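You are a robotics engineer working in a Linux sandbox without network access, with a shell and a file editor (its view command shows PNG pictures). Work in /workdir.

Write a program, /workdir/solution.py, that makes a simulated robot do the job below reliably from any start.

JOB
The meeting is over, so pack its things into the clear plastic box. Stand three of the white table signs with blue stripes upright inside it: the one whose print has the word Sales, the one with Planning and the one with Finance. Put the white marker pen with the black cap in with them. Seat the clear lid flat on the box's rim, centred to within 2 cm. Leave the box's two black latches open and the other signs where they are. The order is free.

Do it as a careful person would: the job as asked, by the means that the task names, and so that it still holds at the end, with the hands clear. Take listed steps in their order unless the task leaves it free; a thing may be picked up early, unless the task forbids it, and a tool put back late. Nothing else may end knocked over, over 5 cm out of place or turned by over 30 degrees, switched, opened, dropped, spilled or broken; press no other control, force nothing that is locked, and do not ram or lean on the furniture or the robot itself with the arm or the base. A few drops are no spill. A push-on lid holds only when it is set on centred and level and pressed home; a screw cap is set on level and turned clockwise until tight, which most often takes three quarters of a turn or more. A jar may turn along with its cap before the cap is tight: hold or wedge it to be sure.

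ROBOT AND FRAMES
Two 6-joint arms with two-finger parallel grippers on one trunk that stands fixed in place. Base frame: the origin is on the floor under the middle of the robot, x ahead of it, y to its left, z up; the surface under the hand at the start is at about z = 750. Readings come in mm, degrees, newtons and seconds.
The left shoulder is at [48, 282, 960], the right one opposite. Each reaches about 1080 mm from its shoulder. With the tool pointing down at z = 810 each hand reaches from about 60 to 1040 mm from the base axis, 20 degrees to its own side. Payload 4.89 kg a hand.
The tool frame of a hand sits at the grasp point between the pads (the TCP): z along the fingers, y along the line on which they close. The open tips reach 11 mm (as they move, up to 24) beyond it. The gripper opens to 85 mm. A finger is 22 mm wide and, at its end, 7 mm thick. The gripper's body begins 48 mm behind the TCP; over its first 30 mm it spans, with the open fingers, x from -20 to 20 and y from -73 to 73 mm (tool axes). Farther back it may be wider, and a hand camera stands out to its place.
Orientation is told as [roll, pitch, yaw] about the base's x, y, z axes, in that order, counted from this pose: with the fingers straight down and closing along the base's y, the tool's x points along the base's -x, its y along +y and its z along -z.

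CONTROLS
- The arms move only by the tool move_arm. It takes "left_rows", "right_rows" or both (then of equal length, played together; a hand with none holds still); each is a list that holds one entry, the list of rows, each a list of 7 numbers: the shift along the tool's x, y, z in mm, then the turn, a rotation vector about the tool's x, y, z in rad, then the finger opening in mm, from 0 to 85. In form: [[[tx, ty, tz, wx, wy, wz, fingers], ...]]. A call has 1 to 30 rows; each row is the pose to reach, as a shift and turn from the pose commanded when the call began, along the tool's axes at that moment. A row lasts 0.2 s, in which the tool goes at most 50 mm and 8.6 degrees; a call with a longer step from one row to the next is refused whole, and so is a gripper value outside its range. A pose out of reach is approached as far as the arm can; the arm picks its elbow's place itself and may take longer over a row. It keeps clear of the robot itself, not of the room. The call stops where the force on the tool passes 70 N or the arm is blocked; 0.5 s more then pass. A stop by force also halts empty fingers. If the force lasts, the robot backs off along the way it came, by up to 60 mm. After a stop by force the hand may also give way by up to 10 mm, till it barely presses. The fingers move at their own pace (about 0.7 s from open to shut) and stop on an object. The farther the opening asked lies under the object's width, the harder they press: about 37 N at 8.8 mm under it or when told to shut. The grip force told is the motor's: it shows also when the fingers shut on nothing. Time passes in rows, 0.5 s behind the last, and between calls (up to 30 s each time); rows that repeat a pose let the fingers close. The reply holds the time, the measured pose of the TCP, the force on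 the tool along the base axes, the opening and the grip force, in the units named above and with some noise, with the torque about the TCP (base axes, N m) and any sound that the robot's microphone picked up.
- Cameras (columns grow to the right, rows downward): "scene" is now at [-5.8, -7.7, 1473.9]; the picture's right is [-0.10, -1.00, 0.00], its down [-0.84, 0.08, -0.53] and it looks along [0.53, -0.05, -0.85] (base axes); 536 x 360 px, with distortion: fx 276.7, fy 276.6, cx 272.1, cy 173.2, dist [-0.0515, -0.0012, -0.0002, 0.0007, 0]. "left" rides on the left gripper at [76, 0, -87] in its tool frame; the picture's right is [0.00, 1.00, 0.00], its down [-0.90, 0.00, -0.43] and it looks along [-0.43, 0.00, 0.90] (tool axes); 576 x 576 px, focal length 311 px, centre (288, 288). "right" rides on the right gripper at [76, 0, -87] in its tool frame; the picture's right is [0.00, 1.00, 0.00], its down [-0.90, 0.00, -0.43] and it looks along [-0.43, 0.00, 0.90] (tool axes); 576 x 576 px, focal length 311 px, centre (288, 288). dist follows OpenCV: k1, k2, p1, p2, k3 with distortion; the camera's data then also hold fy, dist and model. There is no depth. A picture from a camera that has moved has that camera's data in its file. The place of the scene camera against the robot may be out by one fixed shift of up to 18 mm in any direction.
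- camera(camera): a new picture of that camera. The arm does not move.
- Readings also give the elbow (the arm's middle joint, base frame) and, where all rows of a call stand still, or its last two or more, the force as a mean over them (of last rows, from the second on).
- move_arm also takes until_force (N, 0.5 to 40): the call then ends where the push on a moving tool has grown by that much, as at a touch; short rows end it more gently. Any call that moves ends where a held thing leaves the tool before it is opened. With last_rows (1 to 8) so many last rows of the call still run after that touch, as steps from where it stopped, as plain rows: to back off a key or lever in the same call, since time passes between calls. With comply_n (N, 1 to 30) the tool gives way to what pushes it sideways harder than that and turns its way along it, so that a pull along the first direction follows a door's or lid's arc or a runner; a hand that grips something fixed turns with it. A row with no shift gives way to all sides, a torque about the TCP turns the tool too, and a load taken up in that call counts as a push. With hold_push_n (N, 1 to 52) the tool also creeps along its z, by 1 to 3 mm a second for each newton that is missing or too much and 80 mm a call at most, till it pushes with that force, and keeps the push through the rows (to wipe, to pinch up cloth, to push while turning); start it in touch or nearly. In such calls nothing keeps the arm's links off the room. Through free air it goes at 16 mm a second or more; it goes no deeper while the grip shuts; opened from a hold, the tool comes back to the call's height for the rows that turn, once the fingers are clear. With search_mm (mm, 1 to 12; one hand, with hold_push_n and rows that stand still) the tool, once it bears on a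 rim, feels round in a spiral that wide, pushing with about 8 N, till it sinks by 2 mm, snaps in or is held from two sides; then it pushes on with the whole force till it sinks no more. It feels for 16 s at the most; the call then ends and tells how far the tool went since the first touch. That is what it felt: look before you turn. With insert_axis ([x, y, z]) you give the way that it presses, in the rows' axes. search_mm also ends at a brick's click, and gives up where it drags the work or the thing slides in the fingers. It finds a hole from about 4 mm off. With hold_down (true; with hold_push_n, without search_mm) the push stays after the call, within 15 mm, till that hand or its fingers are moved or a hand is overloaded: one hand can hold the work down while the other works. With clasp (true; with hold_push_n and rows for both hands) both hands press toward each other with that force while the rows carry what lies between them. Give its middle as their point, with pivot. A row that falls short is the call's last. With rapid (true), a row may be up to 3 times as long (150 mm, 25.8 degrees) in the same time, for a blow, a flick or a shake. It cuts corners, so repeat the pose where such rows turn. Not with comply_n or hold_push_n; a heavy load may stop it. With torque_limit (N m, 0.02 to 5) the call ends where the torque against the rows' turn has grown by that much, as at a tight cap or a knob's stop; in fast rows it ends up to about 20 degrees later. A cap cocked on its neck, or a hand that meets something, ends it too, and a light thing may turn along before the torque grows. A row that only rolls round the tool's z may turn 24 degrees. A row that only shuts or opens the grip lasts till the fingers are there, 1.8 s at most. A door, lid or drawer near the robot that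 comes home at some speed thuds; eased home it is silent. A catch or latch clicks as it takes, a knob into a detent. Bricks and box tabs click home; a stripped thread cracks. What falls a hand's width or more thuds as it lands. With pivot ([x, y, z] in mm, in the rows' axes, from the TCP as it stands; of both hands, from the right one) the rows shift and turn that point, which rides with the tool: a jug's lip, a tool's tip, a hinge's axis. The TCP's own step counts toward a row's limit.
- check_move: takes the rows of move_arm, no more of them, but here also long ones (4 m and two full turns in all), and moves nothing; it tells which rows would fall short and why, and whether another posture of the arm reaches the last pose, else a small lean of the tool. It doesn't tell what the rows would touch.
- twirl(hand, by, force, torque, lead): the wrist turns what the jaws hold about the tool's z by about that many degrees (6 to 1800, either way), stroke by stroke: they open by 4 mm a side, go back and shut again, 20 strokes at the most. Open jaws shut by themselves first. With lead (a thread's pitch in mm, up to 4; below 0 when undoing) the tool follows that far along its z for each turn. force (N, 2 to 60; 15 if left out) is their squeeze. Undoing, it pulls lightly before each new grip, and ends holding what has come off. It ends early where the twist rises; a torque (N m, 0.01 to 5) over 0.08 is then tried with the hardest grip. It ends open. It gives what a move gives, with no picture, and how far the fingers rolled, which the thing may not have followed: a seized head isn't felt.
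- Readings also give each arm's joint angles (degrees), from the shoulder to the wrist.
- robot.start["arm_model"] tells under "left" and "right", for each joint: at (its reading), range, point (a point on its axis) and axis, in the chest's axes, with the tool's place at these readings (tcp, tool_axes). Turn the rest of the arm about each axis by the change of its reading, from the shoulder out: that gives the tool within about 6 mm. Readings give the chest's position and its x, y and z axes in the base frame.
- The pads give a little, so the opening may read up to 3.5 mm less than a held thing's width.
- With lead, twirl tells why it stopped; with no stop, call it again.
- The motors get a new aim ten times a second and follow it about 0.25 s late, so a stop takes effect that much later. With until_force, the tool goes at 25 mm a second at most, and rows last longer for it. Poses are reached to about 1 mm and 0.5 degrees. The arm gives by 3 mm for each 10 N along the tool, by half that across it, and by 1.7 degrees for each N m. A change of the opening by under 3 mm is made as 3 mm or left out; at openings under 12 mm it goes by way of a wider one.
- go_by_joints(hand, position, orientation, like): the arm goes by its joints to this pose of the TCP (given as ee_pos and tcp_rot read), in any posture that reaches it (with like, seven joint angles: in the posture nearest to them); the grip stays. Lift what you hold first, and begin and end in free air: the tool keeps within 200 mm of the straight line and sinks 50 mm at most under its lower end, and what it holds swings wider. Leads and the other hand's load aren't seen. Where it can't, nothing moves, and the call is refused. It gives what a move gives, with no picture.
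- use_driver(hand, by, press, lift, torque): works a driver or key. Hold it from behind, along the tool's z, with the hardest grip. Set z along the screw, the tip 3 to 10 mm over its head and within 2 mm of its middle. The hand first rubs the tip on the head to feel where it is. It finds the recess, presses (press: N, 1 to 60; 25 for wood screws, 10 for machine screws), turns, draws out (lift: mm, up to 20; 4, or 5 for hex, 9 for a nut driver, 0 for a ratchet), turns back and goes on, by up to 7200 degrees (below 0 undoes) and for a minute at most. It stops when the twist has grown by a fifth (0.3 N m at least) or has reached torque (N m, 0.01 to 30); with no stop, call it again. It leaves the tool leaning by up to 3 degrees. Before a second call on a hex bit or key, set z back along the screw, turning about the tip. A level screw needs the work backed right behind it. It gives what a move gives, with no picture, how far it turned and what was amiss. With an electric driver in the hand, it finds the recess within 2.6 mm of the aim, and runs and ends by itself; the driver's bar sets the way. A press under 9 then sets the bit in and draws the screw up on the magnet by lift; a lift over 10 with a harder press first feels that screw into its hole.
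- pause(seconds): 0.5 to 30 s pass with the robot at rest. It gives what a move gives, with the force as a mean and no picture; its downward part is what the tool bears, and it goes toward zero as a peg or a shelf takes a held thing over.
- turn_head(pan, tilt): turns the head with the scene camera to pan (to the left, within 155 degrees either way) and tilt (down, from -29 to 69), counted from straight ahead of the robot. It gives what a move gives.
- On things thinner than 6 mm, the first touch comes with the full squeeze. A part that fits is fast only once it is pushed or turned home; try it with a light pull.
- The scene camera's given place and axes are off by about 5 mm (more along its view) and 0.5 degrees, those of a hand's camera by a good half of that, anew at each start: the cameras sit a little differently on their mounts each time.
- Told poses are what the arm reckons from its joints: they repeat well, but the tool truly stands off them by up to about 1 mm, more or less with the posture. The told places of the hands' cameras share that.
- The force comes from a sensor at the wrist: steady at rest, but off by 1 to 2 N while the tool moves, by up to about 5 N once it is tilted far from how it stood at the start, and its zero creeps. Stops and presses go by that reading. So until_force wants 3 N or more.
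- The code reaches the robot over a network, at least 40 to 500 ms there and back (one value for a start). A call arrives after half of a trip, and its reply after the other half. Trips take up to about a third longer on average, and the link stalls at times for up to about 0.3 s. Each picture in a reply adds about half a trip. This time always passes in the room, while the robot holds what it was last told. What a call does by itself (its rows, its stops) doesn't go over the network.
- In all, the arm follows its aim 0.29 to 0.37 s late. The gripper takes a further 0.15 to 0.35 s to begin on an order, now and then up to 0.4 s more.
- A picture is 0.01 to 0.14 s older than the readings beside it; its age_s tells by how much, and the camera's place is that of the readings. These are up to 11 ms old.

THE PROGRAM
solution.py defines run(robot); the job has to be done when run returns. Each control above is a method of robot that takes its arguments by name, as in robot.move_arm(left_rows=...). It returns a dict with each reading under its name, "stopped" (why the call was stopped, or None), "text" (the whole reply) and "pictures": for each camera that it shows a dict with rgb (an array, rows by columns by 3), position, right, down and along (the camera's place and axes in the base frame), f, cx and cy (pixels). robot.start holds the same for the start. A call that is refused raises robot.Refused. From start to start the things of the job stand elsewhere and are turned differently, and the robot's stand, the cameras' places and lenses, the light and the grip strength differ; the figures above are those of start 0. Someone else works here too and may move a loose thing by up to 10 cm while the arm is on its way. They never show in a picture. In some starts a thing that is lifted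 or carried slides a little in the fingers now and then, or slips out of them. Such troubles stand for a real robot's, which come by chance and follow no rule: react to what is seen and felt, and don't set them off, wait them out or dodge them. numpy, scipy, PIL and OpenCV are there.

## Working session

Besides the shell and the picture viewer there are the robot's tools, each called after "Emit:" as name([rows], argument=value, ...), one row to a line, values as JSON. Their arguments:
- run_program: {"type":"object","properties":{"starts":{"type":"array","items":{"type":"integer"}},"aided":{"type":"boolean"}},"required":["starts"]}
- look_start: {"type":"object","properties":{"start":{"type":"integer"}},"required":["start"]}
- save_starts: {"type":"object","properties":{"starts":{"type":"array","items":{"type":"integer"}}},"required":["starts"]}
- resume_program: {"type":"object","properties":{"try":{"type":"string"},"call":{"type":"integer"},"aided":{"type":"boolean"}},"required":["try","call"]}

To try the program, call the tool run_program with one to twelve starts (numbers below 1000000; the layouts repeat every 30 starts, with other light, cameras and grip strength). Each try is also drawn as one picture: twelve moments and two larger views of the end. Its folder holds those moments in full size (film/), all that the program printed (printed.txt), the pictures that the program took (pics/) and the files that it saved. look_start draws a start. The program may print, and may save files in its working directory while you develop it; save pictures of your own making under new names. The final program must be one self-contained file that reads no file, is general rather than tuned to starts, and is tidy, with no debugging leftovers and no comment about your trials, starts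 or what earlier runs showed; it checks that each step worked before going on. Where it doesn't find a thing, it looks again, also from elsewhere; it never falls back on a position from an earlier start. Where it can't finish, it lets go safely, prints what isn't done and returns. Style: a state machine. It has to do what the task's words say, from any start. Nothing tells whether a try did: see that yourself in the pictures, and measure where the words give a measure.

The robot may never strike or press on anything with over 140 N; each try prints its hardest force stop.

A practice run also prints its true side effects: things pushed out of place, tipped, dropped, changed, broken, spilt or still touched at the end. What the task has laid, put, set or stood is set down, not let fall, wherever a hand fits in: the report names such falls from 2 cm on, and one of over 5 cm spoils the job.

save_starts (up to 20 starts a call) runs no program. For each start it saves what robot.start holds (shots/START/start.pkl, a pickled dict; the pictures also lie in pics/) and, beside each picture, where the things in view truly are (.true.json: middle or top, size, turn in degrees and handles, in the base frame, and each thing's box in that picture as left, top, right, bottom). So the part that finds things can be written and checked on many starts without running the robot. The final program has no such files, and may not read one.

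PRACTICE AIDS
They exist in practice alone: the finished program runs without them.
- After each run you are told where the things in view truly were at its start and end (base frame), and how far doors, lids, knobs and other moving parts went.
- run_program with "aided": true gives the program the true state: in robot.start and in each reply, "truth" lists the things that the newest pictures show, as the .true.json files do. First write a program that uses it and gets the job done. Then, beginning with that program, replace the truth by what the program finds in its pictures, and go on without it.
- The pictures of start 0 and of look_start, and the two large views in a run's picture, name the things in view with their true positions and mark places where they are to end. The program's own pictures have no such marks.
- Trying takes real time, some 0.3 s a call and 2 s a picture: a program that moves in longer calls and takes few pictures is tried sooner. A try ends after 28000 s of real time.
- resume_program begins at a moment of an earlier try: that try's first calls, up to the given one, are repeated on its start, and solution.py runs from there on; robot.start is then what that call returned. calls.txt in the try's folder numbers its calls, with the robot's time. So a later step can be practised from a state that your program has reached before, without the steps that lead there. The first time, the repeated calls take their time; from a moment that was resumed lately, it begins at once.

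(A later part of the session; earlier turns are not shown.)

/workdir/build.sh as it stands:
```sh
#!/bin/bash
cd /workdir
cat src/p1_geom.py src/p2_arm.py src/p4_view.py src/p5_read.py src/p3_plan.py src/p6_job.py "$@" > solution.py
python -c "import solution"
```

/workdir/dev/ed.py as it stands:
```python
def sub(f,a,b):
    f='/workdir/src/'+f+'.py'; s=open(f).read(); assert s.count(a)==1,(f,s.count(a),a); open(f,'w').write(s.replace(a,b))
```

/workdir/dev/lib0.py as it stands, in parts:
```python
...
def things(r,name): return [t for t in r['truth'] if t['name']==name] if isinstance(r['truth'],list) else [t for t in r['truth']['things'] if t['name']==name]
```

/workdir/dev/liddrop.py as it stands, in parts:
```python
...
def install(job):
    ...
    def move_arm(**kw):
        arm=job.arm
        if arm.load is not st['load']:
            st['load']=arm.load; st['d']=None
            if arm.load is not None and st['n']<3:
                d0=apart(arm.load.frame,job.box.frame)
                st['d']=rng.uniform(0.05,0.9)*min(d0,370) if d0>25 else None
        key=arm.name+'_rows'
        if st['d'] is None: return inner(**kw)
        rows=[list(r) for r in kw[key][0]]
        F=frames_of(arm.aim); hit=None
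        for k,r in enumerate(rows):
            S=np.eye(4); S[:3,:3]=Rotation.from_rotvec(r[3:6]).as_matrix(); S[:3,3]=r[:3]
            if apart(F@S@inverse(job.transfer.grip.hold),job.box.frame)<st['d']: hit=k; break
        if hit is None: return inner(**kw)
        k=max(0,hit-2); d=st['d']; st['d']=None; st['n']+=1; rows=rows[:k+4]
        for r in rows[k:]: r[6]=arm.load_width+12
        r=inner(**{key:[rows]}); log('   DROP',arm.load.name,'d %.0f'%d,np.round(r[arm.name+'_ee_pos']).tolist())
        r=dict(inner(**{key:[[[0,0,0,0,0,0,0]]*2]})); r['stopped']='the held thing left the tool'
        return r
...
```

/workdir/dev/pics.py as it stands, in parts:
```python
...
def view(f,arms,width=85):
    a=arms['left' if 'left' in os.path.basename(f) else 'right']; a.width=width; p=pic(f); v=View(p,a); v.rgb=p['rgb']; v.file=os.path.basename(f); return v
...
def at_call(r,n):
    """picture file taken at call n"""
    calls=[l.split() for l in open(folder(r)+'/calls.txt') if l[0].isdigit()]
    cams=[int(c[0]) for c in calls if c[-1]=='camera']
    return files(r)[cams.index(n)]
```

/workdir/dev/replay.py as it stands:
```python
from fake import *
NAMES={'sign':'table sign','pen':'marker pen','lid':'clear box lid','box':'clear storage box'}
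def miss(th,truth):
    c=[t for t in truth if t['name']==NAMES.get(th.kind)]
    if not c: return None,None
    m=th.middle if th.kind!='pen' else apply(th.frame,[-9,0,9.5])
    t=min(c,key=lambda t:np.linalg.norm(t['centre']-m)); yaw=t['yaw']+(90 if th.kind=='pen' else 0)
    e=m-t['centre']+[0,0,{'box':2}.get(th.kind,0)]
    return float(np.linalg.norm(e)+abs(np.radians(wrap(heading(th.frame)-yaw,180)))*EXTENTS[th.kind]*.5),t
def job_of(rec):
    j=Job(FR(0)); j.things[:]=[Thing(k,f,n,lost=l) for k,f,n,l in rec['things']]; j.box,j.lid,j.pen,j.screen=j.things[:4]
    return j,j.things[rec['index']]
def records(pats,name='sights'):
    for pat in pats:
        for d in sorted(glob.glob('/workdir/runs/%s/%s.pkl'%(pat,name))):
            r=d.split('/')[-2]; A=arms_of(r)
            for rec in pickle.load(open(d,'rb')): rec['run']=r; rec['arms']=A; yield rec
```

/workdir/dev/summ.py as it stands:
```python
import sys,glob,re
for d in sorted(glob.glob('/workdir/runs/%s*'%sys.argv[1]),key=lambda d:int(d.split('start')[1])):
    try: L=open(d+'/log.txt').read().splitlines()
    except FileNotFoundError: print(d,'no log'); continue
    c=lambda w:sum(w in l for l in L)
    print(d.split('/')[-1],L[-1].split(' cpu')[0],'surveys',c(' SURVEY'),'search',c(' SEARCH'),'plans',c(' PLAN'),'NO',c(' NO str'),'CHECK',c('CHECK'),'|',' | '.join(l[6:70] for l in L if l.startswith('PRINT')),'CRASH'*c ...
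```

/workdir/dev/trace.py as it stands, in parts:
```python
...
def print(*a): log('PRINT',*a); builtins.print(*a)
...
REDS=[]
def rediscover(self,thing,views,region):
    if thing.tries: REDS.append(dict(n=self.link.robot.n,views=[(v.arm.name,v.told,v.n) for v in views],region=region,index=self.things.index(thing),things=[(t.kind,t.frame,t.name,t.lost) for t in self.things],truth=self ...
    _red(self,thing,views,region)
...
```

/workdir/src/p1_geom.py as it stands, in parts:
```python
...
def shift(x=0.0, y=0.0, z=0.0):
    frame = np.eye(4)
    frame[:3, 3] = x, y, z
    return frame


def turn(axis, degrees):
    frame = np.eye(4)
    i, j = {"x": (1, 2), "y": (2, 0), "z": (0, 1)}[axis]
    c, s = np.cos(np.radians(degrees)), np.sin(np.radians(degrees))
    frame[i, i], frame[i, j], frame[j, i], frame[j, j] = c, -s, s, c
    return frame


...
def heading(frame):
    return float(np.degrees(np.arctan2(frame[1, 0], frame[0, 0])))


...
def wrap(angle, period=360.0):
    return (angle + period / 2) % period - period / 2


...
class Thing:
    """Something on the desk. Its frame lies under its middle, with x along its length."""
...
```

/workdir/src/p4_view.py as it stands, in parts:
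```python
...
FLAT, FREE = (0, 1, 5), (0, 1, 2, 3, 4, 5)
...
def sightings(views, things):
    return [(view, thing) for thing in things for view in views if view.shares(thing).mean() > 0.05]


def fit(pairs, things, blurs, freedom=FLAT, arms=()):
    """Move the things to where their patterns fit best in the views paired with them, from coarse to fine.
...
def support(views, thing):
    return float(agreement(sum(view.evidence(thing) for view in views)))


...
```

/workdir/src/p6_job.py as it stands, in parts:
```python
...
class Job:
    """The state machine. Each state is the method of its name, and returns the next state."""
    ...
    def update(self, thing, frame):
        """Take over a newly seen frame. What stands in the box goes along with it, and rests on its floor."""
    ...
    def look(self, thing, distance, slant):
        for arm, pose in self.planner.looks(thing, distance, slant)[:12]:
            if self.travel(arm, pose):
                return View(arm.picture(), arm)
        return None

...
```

```bash
cd /workdir && python dev/summ.py 032 && python dev/odd.py '032_start*' | grep -v "sight\|PRINT Setback" | cut -c1-170 | head -120
```

```text
032_start0 #161-163 t348 surveys 1 search 3 plans 4 NO 0 CHECK 0 | Setback: the lid slipped out of the fingers | Setback: the lid slipped out of the fingers | Setback: the lid slipped out of the fingers | All is packed and the lid is seated. 
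032_start1 #289-291 t704 surveys 3 search 6 plans 4 NO 10 CHECK 0 | Setback: the lid slipped out of the fingers | Setback: the lid slipped out of the fingers | Setback: the lid slipped out of the fingers | All is packed and the lid is seated. 
032_start3 #266-268 t768 surveys 5 search 3 plans 1 NO 12 CHECK 0 | Setback: the lid slipped out of the fingers | Not done: lid. 
032_start4 #85-87 t193 surveys 1 search 1 plans 4 NO 3 CHECK 0 | Setback: the lid slipped out of the fingers | Not done: lid. 
032_start5 #163-165 t401 surveys 1 search 3 plans 4 NO 0 CHECK 0 | Setback: the lid slipped out of the fingers | Setback: the lid slipped out of the fingers | Setback: the lid slipped out of the fingers | All is packed and the lid is seated. 
032_start6 #159-161 t347 surveys 1 search 3 plans 4 NO 0 CHECK 0 | Setback: the lid slipped out of the fingers | Setback: the lid slipped out of the fingers | Setback: the lid slipped out of the fingers | All is packed and the lid is seated. 
032_start7 #271-273 t739 surveys 5 search 3 plans 1 NO 14 CHECK 0 | Setback: the lid slipped out of the fingers | Not done: lid. 
032_start8 #188-190 t360 surveys 1 search 4 plans 5 NO 0 CHECK 0 | Setback: the lid slipped out of the fingers | Setback: the lid slipped out of the fingers | Setback: the lid slipped out of the fingers | Setback: the lid slipped out of the fingers | All is packed and the lid is seated. 
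== 032_start0
DROP lid d 25 [520.0, 260.0, 964.0]
#58-70 t148 SEARCH lid (660 235 896 h92 l0.1) sure=0 lost=0 done=0 err [-1.6, 0.4, 0.6] yaw-0.1 truetilt 0
DROP lid d 14 [521.0, 267.0, 963.0]
#89-98 t202 SEARCH lid (656 239 896 h91 l0.2) sure=0 lost=0 done=0 err [-1.0, 0.3, 0.5] yaw-0.1 truetilt 0
DROP lid d 3 [522.0, 272.0, 962.0]
#117-126 t254 SEARCH lid (657 251 895 h-91 l0.6) sure=0 lost=0 done=0 err [-1.5, 0.1, 0.0] yaw-0.1 truetilt 1
== 032_start1
DROP lid d 241 [464.0, 112.0, 962.0]
#57-68 t125 SEARCH lid (603 257 747 h78 l1.9) sure=0 lost=0 done=0 err [33.6, 327.4, -101.2] yaw+33.5 truetilt 25
#71-77 t164 INSPECT lid (603 257 747 h78 l1.9) sure=0 lost=1 done=0 err [33.6, 327.4, -101.2] yaw+33.5 truetilt 25
#77-86 t177 SEARCH lid (597 230 746 h78 l0.6) sure=0 lost=0 done=0 err [28.5, 301.5, -101.7] yaw+33.3 truetilt 25
#86-92 t213 INSPECT lid (597 230 746 h78 l0.6) sure=0 lost=1 done=0 err [28.5, 301.5, -101.7] yaw+33.3 truetilt 25
#92-101 t227 SEARCH lid (592 207 888 h79 l0.6) sure=0 lost=0 done=0 err [23.4, 278.2, 39.5] yaw+33.5 truetilt 25
#101-107 t263 INSPECT lid (592 207 888 h79 l0.6) sure=0 lost=1 done=0 err [23.4, 278.2, 39.5] yaw+33.5 truetilt 25
#107-136 t303 SURVEY box(606 217 78 ) lid(615 204 746 h78 l1.1) pen(517 480 -0 ) screen(839 23 90 ) Sales(800 -301 102 ) Planning(447 -672 142 ) Finance(303 142 118 ) oth
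#136-144 t346 INSPECT lid (615 204 746 h78 l1.1) sure=0 lost=1 done=0 err [46.6, 274.6, -102.0] yaw+33.4 truetilt 25
#144-177 t393 SURVEY box(606 217 78 ) lid(572 -65 839 h-135 l22.8) pen(517 480 -0 ) screen(839 23 90 ) Sales(800 -301 102 ) Planning(447 -672 142 ) Finance(303 142 118 ) 
#177-180 t426 INSPECT lid (570 -68 849 h-135 l25.2) sure=1 lost=0 done=0 err [0.3, -0.5, 0.1] yaw+0.4 truetilt 25
DROP lid d 184 [462.0, 122.0, 1033.0]
#193-205 t480 SEARCH lid (593 211 745 h78 l0.6) sure=0 lost=0 done=0 err [64.0, 307.2, -90.9] yaw+15.3 truetilt 23
#208-214 t516 INSPECT lid (593 211 745 h78 l0.6) sure=0 lost=1 done=0 err [64.0, 307.2, -90.9] yaw+15.3 truetilt 23
#214-226 t537 SEARCH lid (529 -93 837 h-117 l23.4) sure=0 lost=0 done=0 err [-0.6, -0.6, 0.4] yaw+0.1 truetilt 23
#226-229 t570 INSPECT lid (530 -94 837 h-117 l23.4) sure=1 lost=0 done=0 err [0.1, -1.1, 0.4] yaw+0.0 truetilt 23
DROP lid d 46 [464.0, 236.0, 966.0]
#242-253 t617 SEARCH lid (585 134 896 h-107 l0.2) sure=0 lost=0 done=0 err [-0.2, -0.4, 0.6] yaw+0.1 truetilt 0
== 032_start3
DROP lid d 194 [407.0, 174.0, 962.0]
#57-69 t160 SEARCH lid (605 260 748 h93 l1.8) sure=0 lost=0 done=0 err [73.8, 335.5, -85.7] yaw+71.9 truetilt 25
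#72-78 t204 INSPECT lid (605 260 748 h93 l1.8) sure=0 lost=1 done=0 err [73.8, 335.5, -85.7] yaw+71.9 truetilt 25
#78-87 t220 SEARCH lid (605 260 748 h93 l1.8) sure=0 lost=1 done=0 err [73.8, 335.5, -85.7] yaw+71.9 truetilt 25
#87-101 t288 SEARCH lid (855 249 939 h-87 l33.9) sure=0 lost=0 done=0 err [319.8, 323.8, 103.7] yaw+72.4 truetilt 25
#101-107 t330 INSPECT lid (855 249 939 h-87 l33.9) sure=0 lost=1 done=0 err [319.8, 323.8, 103.7] yaw+72.4 truetilt 25
#107-137 t394 SURVEY box(595 248 93 ) lid(865 257 903 h-87 l11.0) pen(469 529 -2 ) screen(791 71 90 ) Sales(735 -250 102 ) Planning(442 -570 155 ) Finance(308 420 86 ) ot
#137-145 t441 INSPECT lid (865 257 903 h-87 l11.0) sure=0 lost=1 done=0 err [332.9, 331.7, 68.7] yaw+71.8 truetilt 25
#145-177 t502 SURVEY box(595 248 93 ) lid(583 259 746 h93 l0.8) pen(469 529 -2 ) screen(791 71 90 ) Sales(735 -250 102 ) Planning(442 -570 155 ) Finance(308 420 86 ) othe
#177-185 t546 INSPECT lid (583 259 746 h93 l0.8) sure=0 lost=1 done=0 err [52.3, 334.4, -87.6] yaw+71.8 truetilt 25
#185-217 t607 SURVEY box(595 248 93 ) lid(473 -48 843 h-65 l23.7) pen(469 529 -2 ) screen(791 71 90 ) Sales(735 -250 102 ) Planning(442 -570 155 ) Finance(308 420 86 ) ot
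#217-223 t647 INSPECT lid (473 -48 843 h-65 l23.7) sure=0 lost=1 done=0 err [-58.4, 23.4, 7.9] yaw-85.8 truetilt 25
#223-257 t710 SURVEY box(595 248 93 ) lid(847 254 885 h-87 l12.0) pen(469 529 -2 ) screen(791 71 90 ) Sales(735 -250 102 ) Planning(442 -570 155 ) Finance(308 420 86 ) ot
#257-266 t761 INSPECT lid (847 254 885 h-87 l12.0) sure=0 lost=1 done=0 err [314.8, 329.1, 50.8] yaw+71.7 truetilt 25
PRINT Not done: lid.
== 032_start4
DROP lid d 181 [356.0, 57.0, 963.0]
#53-64 t129 SEARCH lid (552 155 747 h109 l1.4) sure=0 lost=0 done=0 err [141.6, 324.0, -86.9] yaw+60.5 truetilt 25
#67-73 t170 INSPECT lid (552 156 747 h109 l1.4) sure=1 lost=0 done=0 err [141.9, 325.1, -86.9] yaw+60.5 truetilt 25
#73-73 t170 PLAN lid None
#73-79 t179 INSPECT lid (552 156 747 h109 l1.4) sure=1 lost=0 done=0 err [141.6, 325.0, -86.9] yaw+60.6 truetilt 25
#79-79 t179 PLAN lid None
#79-85 t187 INSPECT lid (552 156 747 h109 l1.4) sure=1 lost=0 done=0 err [141.6, 324.7, -86.9] yaw+60.8 truetilt 25
#85-85 t187 PLAN lid None
PRINT Not done: lid.
== 032_start5
DROP lid d 322 [397.0, -249.0, 962.0]
#57-66 t130 SEARCH lid (438 -143 823 h-9 l28.9) sure=0 lost=0 done=0 err [2.1, -1.4, -0.4] yaw+0.6 truetilt 29
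#71-76 t177 INSPECT lid (438 -143 823 h-9 l28.9) sure=1 lost=0 done=0 err [2.0, -1.9, -0.4] yaw+0.6 truetilt 29
DROP lid d 18 [378.0, 169.0, 963.0]
#89-100 t229 SEARCH lid (506 122 895 h-105 l0.2) sure=0 lost=0 done=0 err [2.0, -0.7, 0.5] yaw+0.1 truetilt 0
DROP lid d 17 [375.0, 166.0, 963.0]
#119-128 t308 SEARCH lid (510 130 896 h-103 l0.2) sure=0 lost=0 done=0 err [1.9, -0.8, 1.1] yaw+0.5 truetilt 0
== 032_start6
DROP lid d 83 [481.0, 129.0, 963.0]
#53-64 t121 SEARCH lid (586 -6 894 h61 l1.7) sure=0 lost=0 done=0 err [-1.4, -1.6, 0.4] yaw-0.2 truetilt 1
#67-70 t132 INSPECT lid (586 -6 894 h61 l1.7) sure=1 lost=0 done=0 err [-1.6, -0.9, 0.4] yaw-0.2 truetilt 1
DROP lid d 29 [485.0, 141.0, 962.0]
#85-96 t182 SEARCH lid (600 44 895 h-112 l0.2) sure=0 lost=0 done=0 err [-1.1, -0.7, 0.1] yaw+0.3 truetilt 0
DROP lid d 59 [480.0, 131.0, 964.0]
#115-124 t257 SEARCH lid (597 51 895 h-111 l0.2) sure=0 lost=0 done=0 err [-0.6, -1.2, 0.4] yaw-0.4 truetilt 0
== 032_start7
#2-34 t60 SURVEY box(619 121 91 ) lid(480 -296 8 ) pen(567 430 -0 ) screen(889 -26 90 ) ?(818 -141 96 ) ?(604 -712 67 ) ?(700 599 104 ) ?(401 1 73 ) ?(696 859 112 )
DROP lid d 162 [448.0, 53.0, 962.0]
#53-64 t142 SEARCH lid (609 133 750 h90 l0.0) sure=0 lost=0 done=0 err [48.8, 347.8, -84.0] yaw+63.4 truetilt 23
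#67-73 t185 INSPECT lid (609 133 750 h90 l0.0) sure=0 lost=1 done=0 err [48.8, 347.8, -84.0] yaw+63.4 truetilt 23
#73-84 t205 SEARCH lid (896 133 904 h-89 l21.1) sure=0 lost=0 done=0 err [333.0, 348.4, 69.1] yaw+63.7 truetilt 23
#84-92 t252 INSPECT lid (896 133 904 h-89 l21.1) sure=0 lost=1 done=0 err [333.0, 348.4, 69.1] yaw+63.7 truetilt 23
#92-103 t272 SEARCH lid (1029 -56 881 h-90 l15.9) sure=0 lost=0 done=0 err [466.5, 159.3, 47.1] yaw+63.2 truetilt 23
#103-109 t314 INSPECT lid (1029 -56 881 h-90 l15.9) sure=0 lost=1 done=0 err [466.5, 159.3, 47.1] yaw+63.2 truetilt 23
#109-141 t374 SURVEY box(620 122 91 ) lid(607 109 747 h90 l0.6) pen(567 430 -0 ) screen(889 -26 90 ) Sales(818 -141 96 ) Planning(604 -712 67 ) Finance(700 599 104 ) othe
#141-147 t414 INSPECT lid (607 109 747 h90 l0.6) sure=0 lost=1 done=0 err [47.2, 323.9, -87.1] yaw+63.4 truetilt 23
#147-181 t473 SURVEY box(620 122 91 ) lid(864 145 914 h-90 l27.6) pen(567 430 -0 ) screen(889 -26 90 ) Sales(818 -141 96 ) Planning(604 -712 67 ) Finance(700 599 104 ) ot
#181-190 t524 INSPECT lid (864 145 914 h-90 l27.6) sure=0 lost=1 done=0 err [300.5, 360.5, 78.8] yaw+63.1 truetilt 23
#190-223 t586 SURVEY box(620 122 91 ) lid(608 110 746 h91 l0.5) pen(567 430 -0 ) screen(889 -26 90 ) Sales(818 -141 96 ) Planning(604 -712 67 ) Finance(700 599 104 ) othe
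#223-231 t629 INSPECT lid (608 110 746 h91 l0.5) sure=0 lost=1 done=0 err [47.8, 324.7, -88.2] yaw+63.6 truetilt 23
#231-263 t683 SURVEY box(620 122 91 ) lid(854 124 931 h-90 l34.4) pen(567 430 -0 ) screen(889 -26 90 ) Sales(818 -141 96 ) Planning(604 -712 67 ) Finance(700 599 104 ) ot
#263-271 t732 INSPECT lid (854 124 931 h-90 l34.4) sure=0 lost=1 done=0 err [289.7, 338.7, 95.2] yaw+63.4 truetilt 23
PRINT Not done: lid.
== 032_start8
#52 move_arm [510.1, -120.0, 888.1] w 0.0 F [-0.4, 0.2, -0.4] stopped in row 8 (right hand): the held thing left the tool; the comma
#54-63 t122 SEARCH lid (530 -261 750 h8 l0.0) sure=0 lost=0 done=0 err [0.7, 0.5, 0.0] yaw+0.3 truetilt 0
DROP lid d 111 [487.0, 107.0, 961.0]
#86-97 t189 SEARCH lid (615 53 894 h81 l1.5) sure=0 lost=0 done=0 err [-0.1, -0.8, -0.1] yaw-0.4 truetilt 1
#100-103 t200 INSPECT lid (615 54 894 h81 l1.5) sure=1 lost=0 done=0 err [0.4, -0.5, -0.1] yaw-0.4 truetilt 1
DROP lid d 96 [492.0, 109.0, 964.0]
#116-125 t242 SEARCH lid (617 68 894 h84 l1.5) sure=0 lost=0 done=0 err [-0.3, -0.7, 0.3] yaw-0.4 truetilt 1
#128-131 t253 INSPECT lid (617 69 894 h84 l1.5) sure=1 lost=0 done=0 err [-0.3, 0.2, 0.3] yaw-0.3 truetilt 1
DROP lid d 27 [514.0, 138.0, 962.0]
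#144-153 t292 SEARCH lid (633 148 895 h101 l1.2) sure=0 lost=0 done=0 err [-0.6, -0.5, 0.1] yaw+0.4 truetilt 1
#156-159 t304 INSPECT lid (633 148 895 h101 l1.2) sure=1 lost=0 done=0 err [-0.1, -0.3, 0.1] yaw+0.4 truetilt 1
```

```bash
cd /workdir && cat > /tmp/t9.py <<'EOF'
from replay import *
ims=[]
for rec in records(['032_start3','032_start4','032_start7'],'reds'):
    if len(rec['views'])!=3: continue
    V=[view(at_call(rec['run'],n),rec['arms']) for _,_,n in rec['views']]
    print(rec['run'],rec['n'],[t for t in rec['truth'] if t['name']=='clear box lid'])
    ims.append(np.hstack([v.rgb[...,::-1] for v in V]))
cv2.imwrite('/tmp/m.png',cv2.resize(np.vstack(ims),None,fx=.85,fy=.85,interpolation=cv2.INTER_AREA))
EOF
./py /tmp/t9.py
```

```text
032_start3 69 [{'name': 'clear box lid', 'centre': [531.0, -75.0, 842.0], 'size': [395.0, 305.0, 16.0], 'yaw': 21.0, 'tilt': 25, 'foot_top_z': [744.0, 941.0]}]
032_start4 64 [{'name': 'clear box lid', 'centre': [410.0, -169.0, 842.0], 'size': [395.0, 305.0, 16.0], 'yaw': 48.0, 'tilt': 25, 'foot_top_z': [750.0, 935.0]}]
032_start7 64 [{'name': 'clear box lid', 'centre': [560.0, -215.0, 842.0], 'size': [395.0, 305.0, 16.0], 'yaw': 27.0, 'tilt': 23, 'foot_top_z': [744.0, 940.0]}]
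```

View /tmp/m.png

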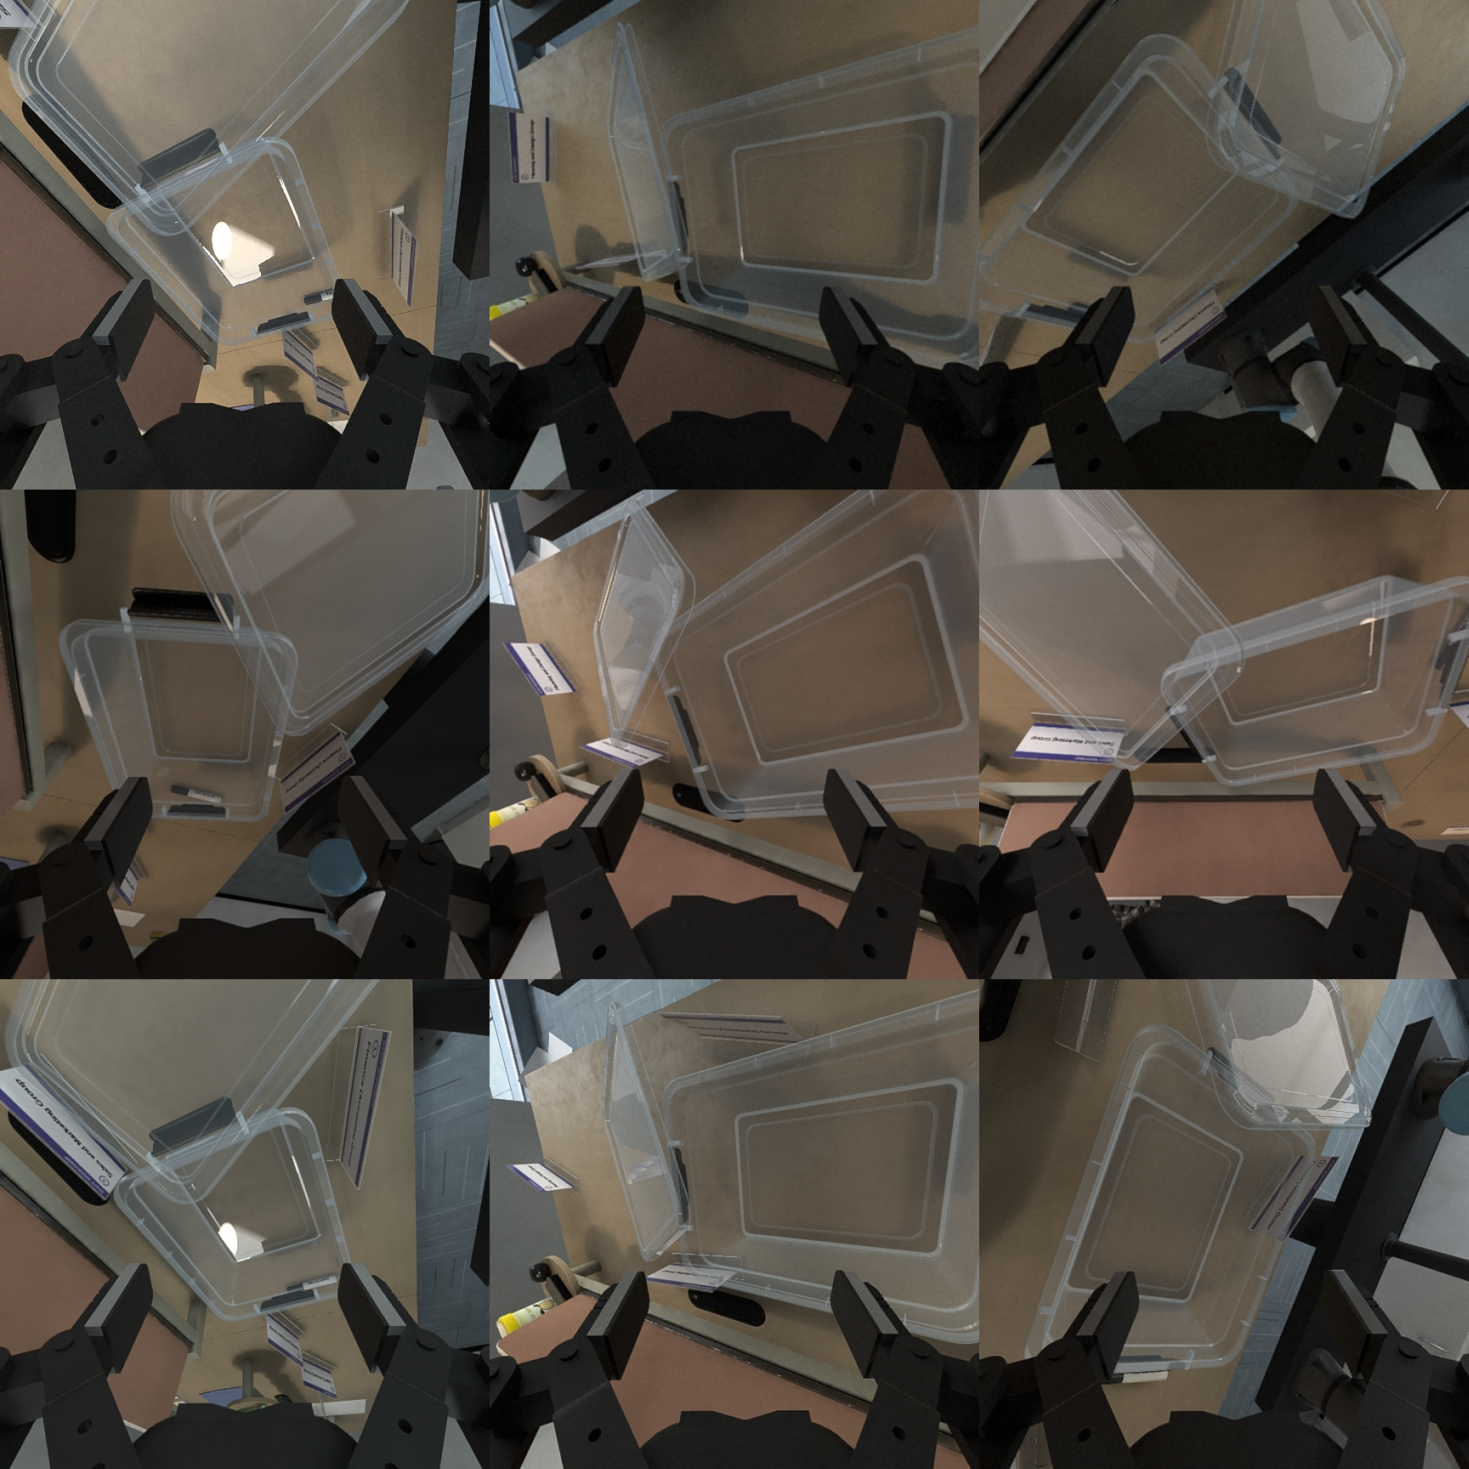

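```bash
cd /workdir && cat > /tmp/e.py <<'EOF'
from ed import sub
sub('p6_job','''SIGN_SPACING = 64.0''','''WIDE_LOOK = {"sign": (450, 28), "pen": (450, 28), "lid": (600, 15), "box": (600, 15)}
SIGN_SPACING = 64.0''')
sub('p6_job','view = self.look(area, 450, 28)','view = self.look(area, *WIDE_LOOK[thing.kind])')
EOF
./py /tmp/e.py
cat > dev/truelid.py <<'EOF'


def true_lid(views,truth):
    """frame of the lid from the truth's centre, yaw and tilt; the tilt's direction from the views"""
    t=[t for t in truth if t['name']=='clear box lid']
    if not t: return None
    t=t[0]; best=None
    for a in range(0,360,3):
        R=turn('z',a)@turn('x',t['tilt'])@turn('z',-a)
        for _ in range(3): R=R@turn('z',wrap(t['yaw']-heading(R)))
        th=Thing('lid',shift(*t['centre'])@R@shift(z=-8)); s=support(views,th)
        if best is None or s>best[0]: best=s,th
    th=best[1]; fit(sightings(views,[th]),[th],(1.5,0.5),FREE)
    return th
EOF
cat > dev/lidcollect.py <<'EOF'


def rediscover2(self,thing,views,region):
    if thing is not self.lid or not thing.tries: return rediscover(self,thing,views,region)
    REDS.append(dict(n=self.link.robot.n,views=[(v.arm.name,v.told,v.n) for v in views],region=region,index=self.things.index(thing),things=[(t.kind,t.frame,t.name,t.lost) for t in self.things],truth=self.link.robot.truth))
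    if len(views)>3:
        th=true_lid(views,self.link.robot.truth)
        if th: self.update(thing,th.frame); thing.sure=False
Job.rediscover=rediscover2
EOF
sed -i 's/rng.uniform(0.05,0.9)\*min(d0,370) if d0>25 else None/rng.uniform(min(140,d0*.5),min(d0-10,330)) if d0>25 else None/' dev/liddrop.py
./build.sh dev/trace.py dev/liddrop.py dev/truelid.py dev/lidcollect.py && echo ok
```

```text
ok
```

Emit:
run_program(starts=[2,9,10,11,12,13,14,15], aided=true)

```text
start 2: the program ran to its end; ended at 402 s after 212 calls; force stops 0; side effects: storage box lid was dropped, not set down; picture: runs/033_start2/film.png
truly, at the start (base frame, mm): table sign middle [793.0, -499.0, 804.0], turned -102.0 degrees; storage box top [609.0, 238.0, 754.0], turned -89.0 degrees; table sign middle [537.0, -593.0, 804.0], turned 141.0 degrees; table sign middle [356.0, 124.0, 804.0], turned -99.0 degrees; marker pen middle [558.0, 480.0, 759.0], turned -90.0 degrees; clear box lid middle [514.0, -241.0, 758.0], turned 8.0 degrees; rim of the clear storage box top [609.0, 238.0, 881.0], turned -89.0 degrees; right latch of the clear box middle [614.0, 30.0, 860.0], turned to 158.0 degrees (shut 0.0, open 158.0); clear storage box middle [609.0, 238.0, 822.0], turned -89.0 degrees; left latch of the clear box middle [604.0, 446.0, 860.0], turned to 158.0 degrees (shut 0.0, open 158.0)
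truly, at the end (base frame, mm): table sign middle [793.0, -499.0, 804.0], turned -102.0 degrees; storage box top [604.0, 241.0, 754.0], turned -89.0 degrees; table sign middle [537.0, -593.0, 804.0], turned 141.0 degrees; table sign middle [356.0, 124.0, 804.0], turned -99.0 degrees; marker pen middle [558.0, 480.0, 759.0], turned -90.0 degrees; clear box lid middle [605.0, 242.0, 889.0], turned 91.0 degrees; rim of the clear storage box top [604.0, 241.0, 881.0], turned -89.0 degrees; left latch of the clear box middle [600.0, 449.0, 860.0], turned to 158.0 degrees (shut 0.0, open 158.0)
truly, parts that move: right latch of the clear box turns from 0 (shut) to 158 (open) degrees: 158 at the start, 158 to 158 on the way, 158 at the end; left latch of the clear box turns from 0 (shut) to 158 (open) degrees: 158 at the start, 157.9 to 158 on the way, 158 at the end; earbud case lid turns from 0 (shut) to 100 (open) degrees: -0 at the start, -0 to -0 on the way, -0 at the end; canister flap turns from 0 (shut) to 130 (open) degrees: -0 at the start, -0 to -0 on the way, -0 at the end; right cable flap turns from 0 (shut) to 100 (open) degrees: -0 at the start, -0 to -0 on the way, -0 at the end
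Setback: the lid slipped out of the fingers
Setback: the lid slipped out of the fingers
Setback: the lid slipped out of the fingers
All is packed and the lid is seated.

start 9: the program ran to its end; ended at 467 s after 223 calls; force stops 0; side effects: none; picture: runs/033_start9/film.png
truly, at the start (base frame, mm): table sign middle [761.0, -330.0, 804.0], turned -67.0 degrees; storage box top [608.0, 160.0, 754.0], turned 107.0 degrees; table sign middle [497.0, -627.0, 804.0], turned 130.0 degrees; table sign middle [279.0, -11.0, 804.0], turned -99.0 degrees; marker pen middle [508.0, 430.0, 759.0], turned -90.0 degrees; clear box lid middle [418.0, -314.0, 758.0], turned 8.0 degrees; rim of the clear storage box top [608.0, 160.0, 881.0], turned 107.0 degrees; clear storage box middle [608.0, 160.0, 822.0], turned 107.0 degrees; right latch of the clear box middle [546.0, 358.0, 860.0], turned to 158.0 degrees (shut 0.0, open 158.0); left latch of the clear box middle [670.0, -39.0, 860.0], turned to 158.0 degrees (shut 0.0, open 158.0)
truly, at the end (base frame, mm): table sign middle [761.0, -330.0, 804.0], turned -67.0 degrees; storage box top [601.0, 158.0, 754.0], turned 107.0 degrees; table sign middle [497.0, -627.0, 804.0], turned 130.0 degrees; table sign middle [279.0, -11.0, 804.0], turned -99.0 degrees; marker pen middle [508.0, 430.0, 759.0], turned -90.0 degrees; clear box lid middle [602.0, 160.0, 889.0], turned -73.0 degrees; rim of the clear storage box top [601.0, 158.0, 881.0], turned 107.0 degrees; right latch of the clear box middle [539.0, 357.0, 860.0], turned to 158.0 degrees (shut 0.0, open 158.0); black marker pen cap middle [561.0, 430.0, 760.0], turned -90.0 degrees; table sign middle [650.0, 600.0, 804.0],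 turned -76.0 degrees; earbud case lid middle [795.0, -562.0, 937.0], turned to -0.0 degrees (shut 0.0, open 100.0)
truly, parts that move: right latch of the clear box turns from 0 (shut) to 158 (open) degrees: 158 at the start, 158 to 158 on the way, 158 at the end; left latch of the clear box turns from 0 (shut) to 158 (open) degrees: 158 at the start, 158 to 158 on the way, 158 at the end; earbud case lid turns from 0 (shut) to 100 (open) degrees: -0 at the start, -0 to -0 on the way, -0 at the end; canister flap turns from 0 (shut) to 130 (open) degrees: -0 at the start, -0 to -0 on the way, -0 at the end; right cable flap turns from 0 (shut) to 100 (open) degrees: -0 at the start, -0 to -0 on the way, -0 at the end
Setback: the lid slipped out of the fingers
Setback: the lid slipped out of the fingers
Setback: the lid slipped out of the fingers
All is packed and the lid is seated.

start 10: the program ran to its end; ended at 477 s after 255 calls; force stops 0; side effects: storage box lid was dropped, not set down; picture: runs/033_start10/film.png
truly, at the start (base frame, mm): table sign middle [784.0, 6.0, 804.0], turned 99.0 degrees; storage box top [569.0, 221.0, 754.0], turned -89.0 degrees; table sign middle [519.0, -482.0, 804.0], turned 66.0 degrees; table sign middle [289.0, 141.0, 804.0], turned -87.0 degrees; marker pen middle [508.0, 530.0, 759.0], turned -90.0 degrees; clear box lid middle [429.0, -179.0, 758.0], turned 8.0 degrees; rim of the clear storage box top [569.0, 221.0, 881.0], turned -89.0 degrees; left latch of the clear box middle [567.0, 429.0, 860.0], turned to 158.0 degrees (shut 0.0, open 158.0); right latch of the clear box middle [571.0, 13.0, 860.0], turned to 158.0 degrees (shut 0.0, open 158.0); clear storage box middle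 [569.0, 221.0, 822.0], turned -89.0 degrees; power bank middle [846.0, -391.0, 917.0], turned -133.0 degrees; earbud case lid middle [795.0, -462.0, 937.0], turned to -0.0 degrees (shut 0.0, open 100.0); earbud case middle [795.0, -462.0, 916.0], turned -70.0 degrees; canister flap middle [906.0, -441.0, 1032.0], turned to -0.0 degrees (shut 0.0, open 130.0); yellow canister lid middle [905.0, -442.0, 1020.0], turned -123.0 degrees
truly, at the end (base frame, mm): table sign middle [784.0, 6.0, 804.0], turned 99.0 degrees; storage box top [562.0, 230.0, 754.0], turned -91.0 degrees; table sign middle [519.0, -482.0, 804.0], turned 66.0 degrees; table sign middle [289.0, 141.0, 804.0], turned -87.0 degrees; marker pen middle [508.0, 530.0, 759.0], turned -90.0 degrees; clear box lid middle [564.0, 231.0, 889.0], turned 89.0 degrees; rim of the clear storage box top [562.0, 230.0, 881.0], turned -91.0 degrees; left latch of the clear box middle [564.0, 439.0, 860.0], turned to 158.0 degrees (shut 0.0, open 158.0); black marker pen cap middle [561.0, 530.0, 760.0], turned -90.0 degrees
truly, parts that move: left latch of the clear box turns from 0 (shut) to 158 (open) degrees: 158 at the start, 158 to 158 on the way, 158 at the end; right latch of the clear box turns from 0 (shut) to 158 (open) degrees: 158 at the start, 157.7 to 158 on the way, 157.8 at the end; earbud case lid turns from 0 (shut) to 100 (open) degrees: -0 at the start, -0 to -0 on the way, -0 at the end; canister flap turns from 0 (shut) to 130 (open) degrees: -0 at the start, -0 to -0 on the way, -0 at the end; right pedestal top drawer slides from 0 (shut) to 360 (open) mm: 0 at the start, 0 to 0 on the way, 0 at the end; drawer key turns from 0 (shut) to 90 (open) degrees: 90 at the start, 90 to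 90 on the way, 90 at the end; right cable flap turns from 0 (shut) to 100 (open) degrees: -0 at the start, -0 to -0 on the way, -0 at the end
Setback: the lid slipped out of the fingers
Setback: the lid slipped out of the fingers
Setback: the lid slipped out of the fingers
Setback: the lid slipped out of the fingers
All is packed and the lid is seated.

start 11: the program ran to its end; ended at 382 s after 215 calls; force stops 0; side effects: none; picture: runs/033_start11/film.png
truly, at the start (base frame, mm): table sign middle [746.0, -240.0, 804.0], turned -72.0 degrees; storage box top [519.0, 221.0, 754.0], turned -89.0 degrees; table sign middle [355.0, -584.0, 804.0], turned -65.0 degrees; table sign middle [293.0, 280.0, 804.0], turned 80.0 degrees; marker pen middle [458.0, 530.0, 759.0], turned -90.0 degrees; clear box lid middle [430.0, -210.0, 758.0], turned 8.0 degrees; rim of the clear storage box top [519.0, 221.0, 881.0], turned -89.0 degrees; left latch of the clear box middle [517.0, 430.0, 860.0], turned to 158.0 degrees (shut 0.0, open 158.0); right latch of the clear box middle [521.0, 13.0, 860.0], turned to 158.0 degrees (shut 0.0, open 158.0); clear storage box middle [519.0, 221.0, 822.0], turned -89.0 degrees
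truly, at the end (base frame, mm): table sign middle [746.0, -240.0, 804.0], turned -72.0 degrees; storage box top [510.0, 223.0, 754.0], turned -90.0 degrees; table sign middle [355.0, -584.0, 804.0], turned -65.0 degrees; table sign middle [293.0, 280.0, 804.0], turned 80.0 degrees; marker pen middle [458.0, 530.0, 759.0], turned -90.0 degrees; clear box lid middle [512.0, 224.0, 889.0], turned 90.0 degrees; rim of the clear storage box top [510.0, 223.0, 881.0], turned -90.0 degrees; left latch of the clear box middle [508.0, 431.0, 860.0], turned to 158.0 degrees (shut 0.0, open 158.0); black marker pen cap middle [511.0, 530.0, 760.0], turned -90.0 degrees; earbud case lid middle [746.0, -461.0, 937.0], turned to -0.0 degrees (shut 0.0, open 100.0); earbud case middle [746.0, -461.0, 916.0], turned -70.0 degrees; table sign middle [600.0, 700.0, 804.0], turned -76.0 degrees
truly, parts that move: left latch of the clear box turns from 0 (shut) to 158 (open) degrees: 158 at the start, 158 to 158 on the way, 158 at the end; right latch of the clear box turns from 0 (shut) to 158 (open) degrees: 158 at the start, 158 to 158 on the way, 158 at the end; earbud case lid turns from 0 (shut) to 100 (open) degrees: -0 at the start, -0 to -0 on the way, -0 at the end; canister flap turns from 0 (shut) to 130 (open) degrees: -0 at the start, -0 to -0 on the way, -0 at the end; right cable flap turns from 0 (shut) to 100 (open) degrees: -0 at the start, -0 to -0 on the way, -0 at the end
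Setback: the lid slipped out of the fingers
Setback: the lid slipped out of the fingers
Setback: the lid slipped out of the fingers
All is packed and the lid is seated.

start 12: the program ran to its end; ended at 436 s after 235 calls; force stops 0; side effects: none; picture: runs/033_start12/film.png
truly, at the start (base frame, mm): table sign middle [837.0, -146.0, 804.0], turned 102.0 degrees; storage box top [619.0, 121.0, 754.0], turned -89.0 degrees; table sign middle [692.0, -636.0, 804.0], turned 60.0 degrees; table sign middle [375.0, 53.0, 804.0], turned -113.0 degrees; marker pen middle [558.0, 430.0, 759.0], turned -90.0 degrees; clear box lid middle [467.0, -337.0, 758.0], turned 8.0 degrees; rim of the clear storage box top [619.0, 121.0, 881.0], turned -89.0 degrees; left latch of the clear box middle [617.0, 329.0, 860.0], turned to 158.0 degrees (shut 0.0, open 158.0); clear storage box middle [619.0, 121.0, 822.0], turned -89.0 degrees; right latch of the clear box middle [621.0, -87.0, 860.0], turned to 158.0 degrees (shut 0.0, open 158.0); earbud case lid middle [845.0, -562.0, 937.0], turned to -0.0 degrees (shut 0.0, open 100.0)
truly, at the end (base frame, mm): table sign middle [837.0, -146.0, 804.0], turned 102.0 degrees; storage box top [618.0, 115.0, 754.0], turned -90.0 degrees; table sign middle [692.0, -636.0, 804.0], turned 60.0 degrees; table sign middle [375.0, 53.0, 804.0], turned -113.0 degrees; marker pen middle [558.0, 430.0, 759.0], turned -90.0 degrees; clear box lid middle [616.0, 114.0, 889.0], turned -90.0 degrees; rim of the clear storage box top [618.0, 115.0, 881.0], turned -90.0 degrees; left latch of the clear box middle [617.0, 323.0, 860.0], turned to 158.0 degrees (shut 0.0, open 158.0)
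truly, parts that move: left latch of the clear box turns from 0 (shut) to 158 (open) degrees: 158 at the start, 158 to 158 on the way, 158 at the end; right latch of the clear box turns from 0 (shut) to 158 (open) degrees: 158 at the start, 158 to 158 on the way, 158 at the end; earbud case lid turns from 0 (shut) to 100 (open) degrees: -0 at the start, -0 to -0 on the way, -0 at the end; right pedestal top drawer slides from 0 (shut) to 360 (open) mm: 0 at the start, 0 to 0 on the way, 0 at the end; drawer key turns from 0 (shut) to 90 (open) degrees: 90 at the start, 90 to 90 on the way, 90 at the end; right cable flap turns from 0 (shut) to 100 (open) degrees: -0 at the start, -0 to -0 on the way, -0 at the end; canister flap turns from 0 (shut) to 130 (open) degrees: -0 at the start, -0 to -0 on the way, -0 at the end
Setback: the lid slipped out of the fingers
Setback: the lid slipped out of the fingers
Setback: the lid slipped out of the fingers
All is packed and the lid is seated.

start 13: the program ran to its end; ended at 440 s after 212 calls; force stops 0; side effects: storage box lid was dropped, not set down; picture: runs/033_start13/film.png
truly, at the start (base frame, mm): table sign middle [761.0, -330.0, 804.0], turned -67.0 degrees; storage box top [569.0, 121.0, 754.0], turned -89.0 degrees; table sign middle [464.0, -573.0, 804.0], turned -162.0 degrees; table sign middle [326.0, 187.0, 804.0], turned -107.0 degrees; marker pen middle [508.0, 430.0, 759.0], turned -90.0 degrees; clear box lid middle [429.0, -303.0, 758.0], turned 8.0 degrees; rim of the clear storage box top [569.0, 121.0, 881.0], turned -89.0 degrees; right latch of the clear box middle [571.0, -87.0, 860.0], turned to 158.0 degrees (shut 0.0, open 158.0); clear storage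 box middle [569.0, 121.0, 822.0], turned -89.0 degrees; left latch of the clear box middle [567.0, 329.0, 860.0], turned to 158.0 degrees (shut 0.0, open 158.0)
truly, at the end (base frame, mm): table sign middle [763.0, -332.0, 804.0], turned -68.0 degrees; storage box top [561.0, 122.0, 754.0], turned -90.0 degrees; table sign middle [464.0, -573.0, 804.0], turned -162.0 degrees; table sign middle [326.0, 187.0, 804.0], turned -107.0 degrees; marker pen middle [508.0, 430.0, 759.0], turned -90.0 degrees; clear box lid middle [563.0, 123.0, 889.0], turned 90.0 degrees; rim of the clear storage box top [561.0, 122.0, 881.0], turned -90.0 degrees; left latch of the clear box middle [561.0, 330.0, 860.0], turned to 157.8 degrees (shut 0.0, open 158.0); table sign middle [650.0, 600.0, 804.0], turned -76.0 degrees; black marker pen cap middle [561.0, 430.0, 760.0], turned -90.0 degrees; earbud case lid middle [795.0, -562.0, 937.0], turned to -0.0 degrees (shut 0.0, open 100.0)
truly, parts that move: right latch of the clear box turns from 0 (shut) to 158 (open) degrees: 158 at the start, 158 to 158 on the way, 158 at the end; left latch of the clear box turns from 0 (shut) to 158 (open) degrees: 158 at the start, 157.6 to 158 on the way, 157.8 at the end; earbud case lid turns from 0 (shut) to 100 (open) degrees: -0 at the start, -0 to -0 on the way, -0 at the end; canister flap turns from 0 (shut) to 130 (open) degrees: -0 at the start, -0 to -0 on the way, -0 at the end
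Setback: the lid slipped out of the fingers
Setback: the lid slipped out of the fingers
Setback: the lid slipped out of the fingers
All is packed and the lid is seated.

start 14: the program ran to its end; ended at 410 s after 220 calls; force stops 0; side effects: none; picture: runs/033_start14/film.png
truly, at the start (base frame, mm): table sign middle [752.0, -350.0, 804.0], turned 99.0 degrees; storage box top [569.0, 121.0, 754.0], turned -89.0 degrees; table sign middle [441.0, -711.0, 804.0], turned 27.0 degrees; table sign middle [309.0, 146.0, 804.0], turned 62.0 degrees; marker pen middle [508.0, 430.0, 759.0], turned -90.0 degrees; clear box lid middle [410.0, -387.0, 758.0], turned 8.0 degrees; rim of the clear storage box top [569.0, 121.0, 881.0], turned -89.0 degrees; clear storage box middle [569.0, 121.0, 822.0], turned -89.0 degrees; left latch of the clear box middle [567.0, 329.0, 860.0], turned to 158.0 degrees (shut 0.0, open 158.0); right latch of the clear box middle [571.0, -87.0, 860.0], turned to 158.0 degrees (shut 0.0, open 158.0); earbud case lid middle [795.0, -562.0, 937.0], turned to -0.0 degrees (shut 0.0, open 100.0); power bank middle [846.0, -491.0, 917.0], turned -133.0 degrees; earbud case middle [795.0, -562.0, 916.0], turned -70.0 degrees; canister flap middle [906.0, -541.0, 1032.0], turned to -0.0 degrees (shut 0.0, open 130.0); yellow canister lid middle [905.0, -542.0, 1020.0], turned -123.0 degrees; wipes canister middle [905.0, -542.0, 963.0], turned -123.0 degrees
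truly, at the end (base frame, mm): table sign middle [756.0, -353.0, 804.0], turned 98.0 degrees; storage box top [562.0, 121.0, 754.0], turned -90.0 degrees; table sign middle [441.0, -711.0, 804.0], turned 27.0 degrees; table sign middle [309.0, 146.0, 804.0], turned 62.0 degrees; marker pen middle [508.0, 430.0, 759.0], turned -90.0 degrees; clear box lid middle [564.0, 121.0, 889.0], turned 90.0 degrees; rim of the clear storage box top [562.0, 121.0, 881.0], turned -90.0 degrees; left latch of the clear box middle [561.0, 329.0, 860.0], turned to 158.0 degrees (shut 0.0, open 158.0); table sign middle [650.0, 600.0, 804.0], turned -76.0 degrees; black marker pen cap middle [561.0, 430.0, 760.0], turned -90.0 degrees; earbud case lid middle [795.0, -562.0, 937.0], turned to -0.0 degrees (shut 0.0, open 100.0)
truly, parts that move: left latch of the clear box turns from 0 (shut) to 158 (open) degrees: 158 at the start, 158 to 158 on the way, 158 at the end; right latch of the clear box turns from 0 (shut) to 158 (open) degrees: 158 at the start, 155.7 to 158 on the way, 156 at the end; earbud case lid turns from 0 (shut) to 100 (open) degrees: -0 at the start, -0 to -0 on the way, -0 at the end; canister flap turns from 0 (shut) to 130 (open) degrees: -0 at the start, -0 to -0 on the way, -0 at the end; right pedestal top drawer slides from 0 (shut) to 360 (open) mm: 0 at the start, 0 to 0 on the way, 0 at the end; right cable flap turns from 0 (shut) to 100 (open) degrees: -0 at the start, -0 to -0 on the way, -0 at the end
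Setback: the lid slipped out of the fingers
Setback: the lid slipped out of the fingers
Setback: the lid slipped out of the fingers
All is packed and the lid is seated.

start 15: the program ran to its end; ended at 409 s after 208 calls; force stops 0; side effects: none; picture: runs/033_start15/film.png
truly, at the start (base frame, mm): table sign middle [761.0, -280.0, 804.0], turned -67.0 degrees; storage box top [562.0, 183.0, 754.0], turned -96.0 degrees; table sign middle [629.0, -634.0, 804.0], turned -171.0 degrees; table sign middle [314.0, 101.0, 804.0], turned -89.0 degrees; marker pen middle [508.0, 480.0, 759.0], turned -90.0 degrees; clear box lid middle [466.0, -230.0, 758.0], turned 8.0 degrees; rim of the clear storage box top [562.0, 183.0, 881.0], turned -96.0 degrees; right latch of the clear box middle [542.0, -24.0, 860.0], turned to 158.0 degrees (shut 0.0, open 158.0); clear storage box middle [562.0, 183.0, 822.0], turned -96.0 degrees; left latch of the clear box middle [582.0, 390.0, 860.0], turned to 158.0 degrees (shut 0.0, open 158.0)
truly, at the end (base frame, mm): table sign middle [761.0, -280.0, 804.0], turned -67.0 degrees; table sign middle [629.0, -634.0, 804.0], turned -171.0 degrees; table sign middle [314.0, 101.0, 804.0], turned -89.0 degrees; marker pen middle [508.0, 480.0, 759.0], turned -90.0 degrees; clear box lid middle [568.0, 183.0, 889.0], turned 84.0 degrees; rim of the clear storage box top [570.0, 183.0, 881.0], turned -96.0 degrees; left latch of the clear box middle [591.0, 390.0, 860.0], turned to 158.0 degrees (shut 0.0, open 158.0); black marker pen cap middle [561.0, 480.0, 760.0], turned -90.0 degrees
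truly, parts that move: right latch of the clear box turns from 0 (shut) to 158 (open) degrees: 158 at the start, 158 to 158 on the way, 158 at the end; left latch of the clear box turns from 0 (shut) to 158 (open) degrees: 158 at the start, 158 to 158 on the way, 158 at the end; earbud case lid turns from 0 (shut) to 100 (open) degrees: -0 at the start, -0 to -0 on the way, -0 at the end; canister flap turns from 0 (shut) to 130 (open) degrees: -0 at the start, -0 to -0 on the way, -0 at the end; right pedestal top drawer slides from 0 (shut) to 360 (open) mm: 0 at the start, 0 to 0 on the way, 0 at the end; drawer key turns from 0 (shut) to 90 (open) degrees: 90 at the start, 90 to 90 on the way, 90 at the end; right cable flap turns from 0 (shut) to 100 (open) degrees: -0 at the start, -0 to -0 on the way, -0 at the end
Setback: the lid slipped out of the fingers
Setback: the lid slipped out of the fingers
Setback: the lid slipped out of the fingers
All is packed and the lid is seated.
```

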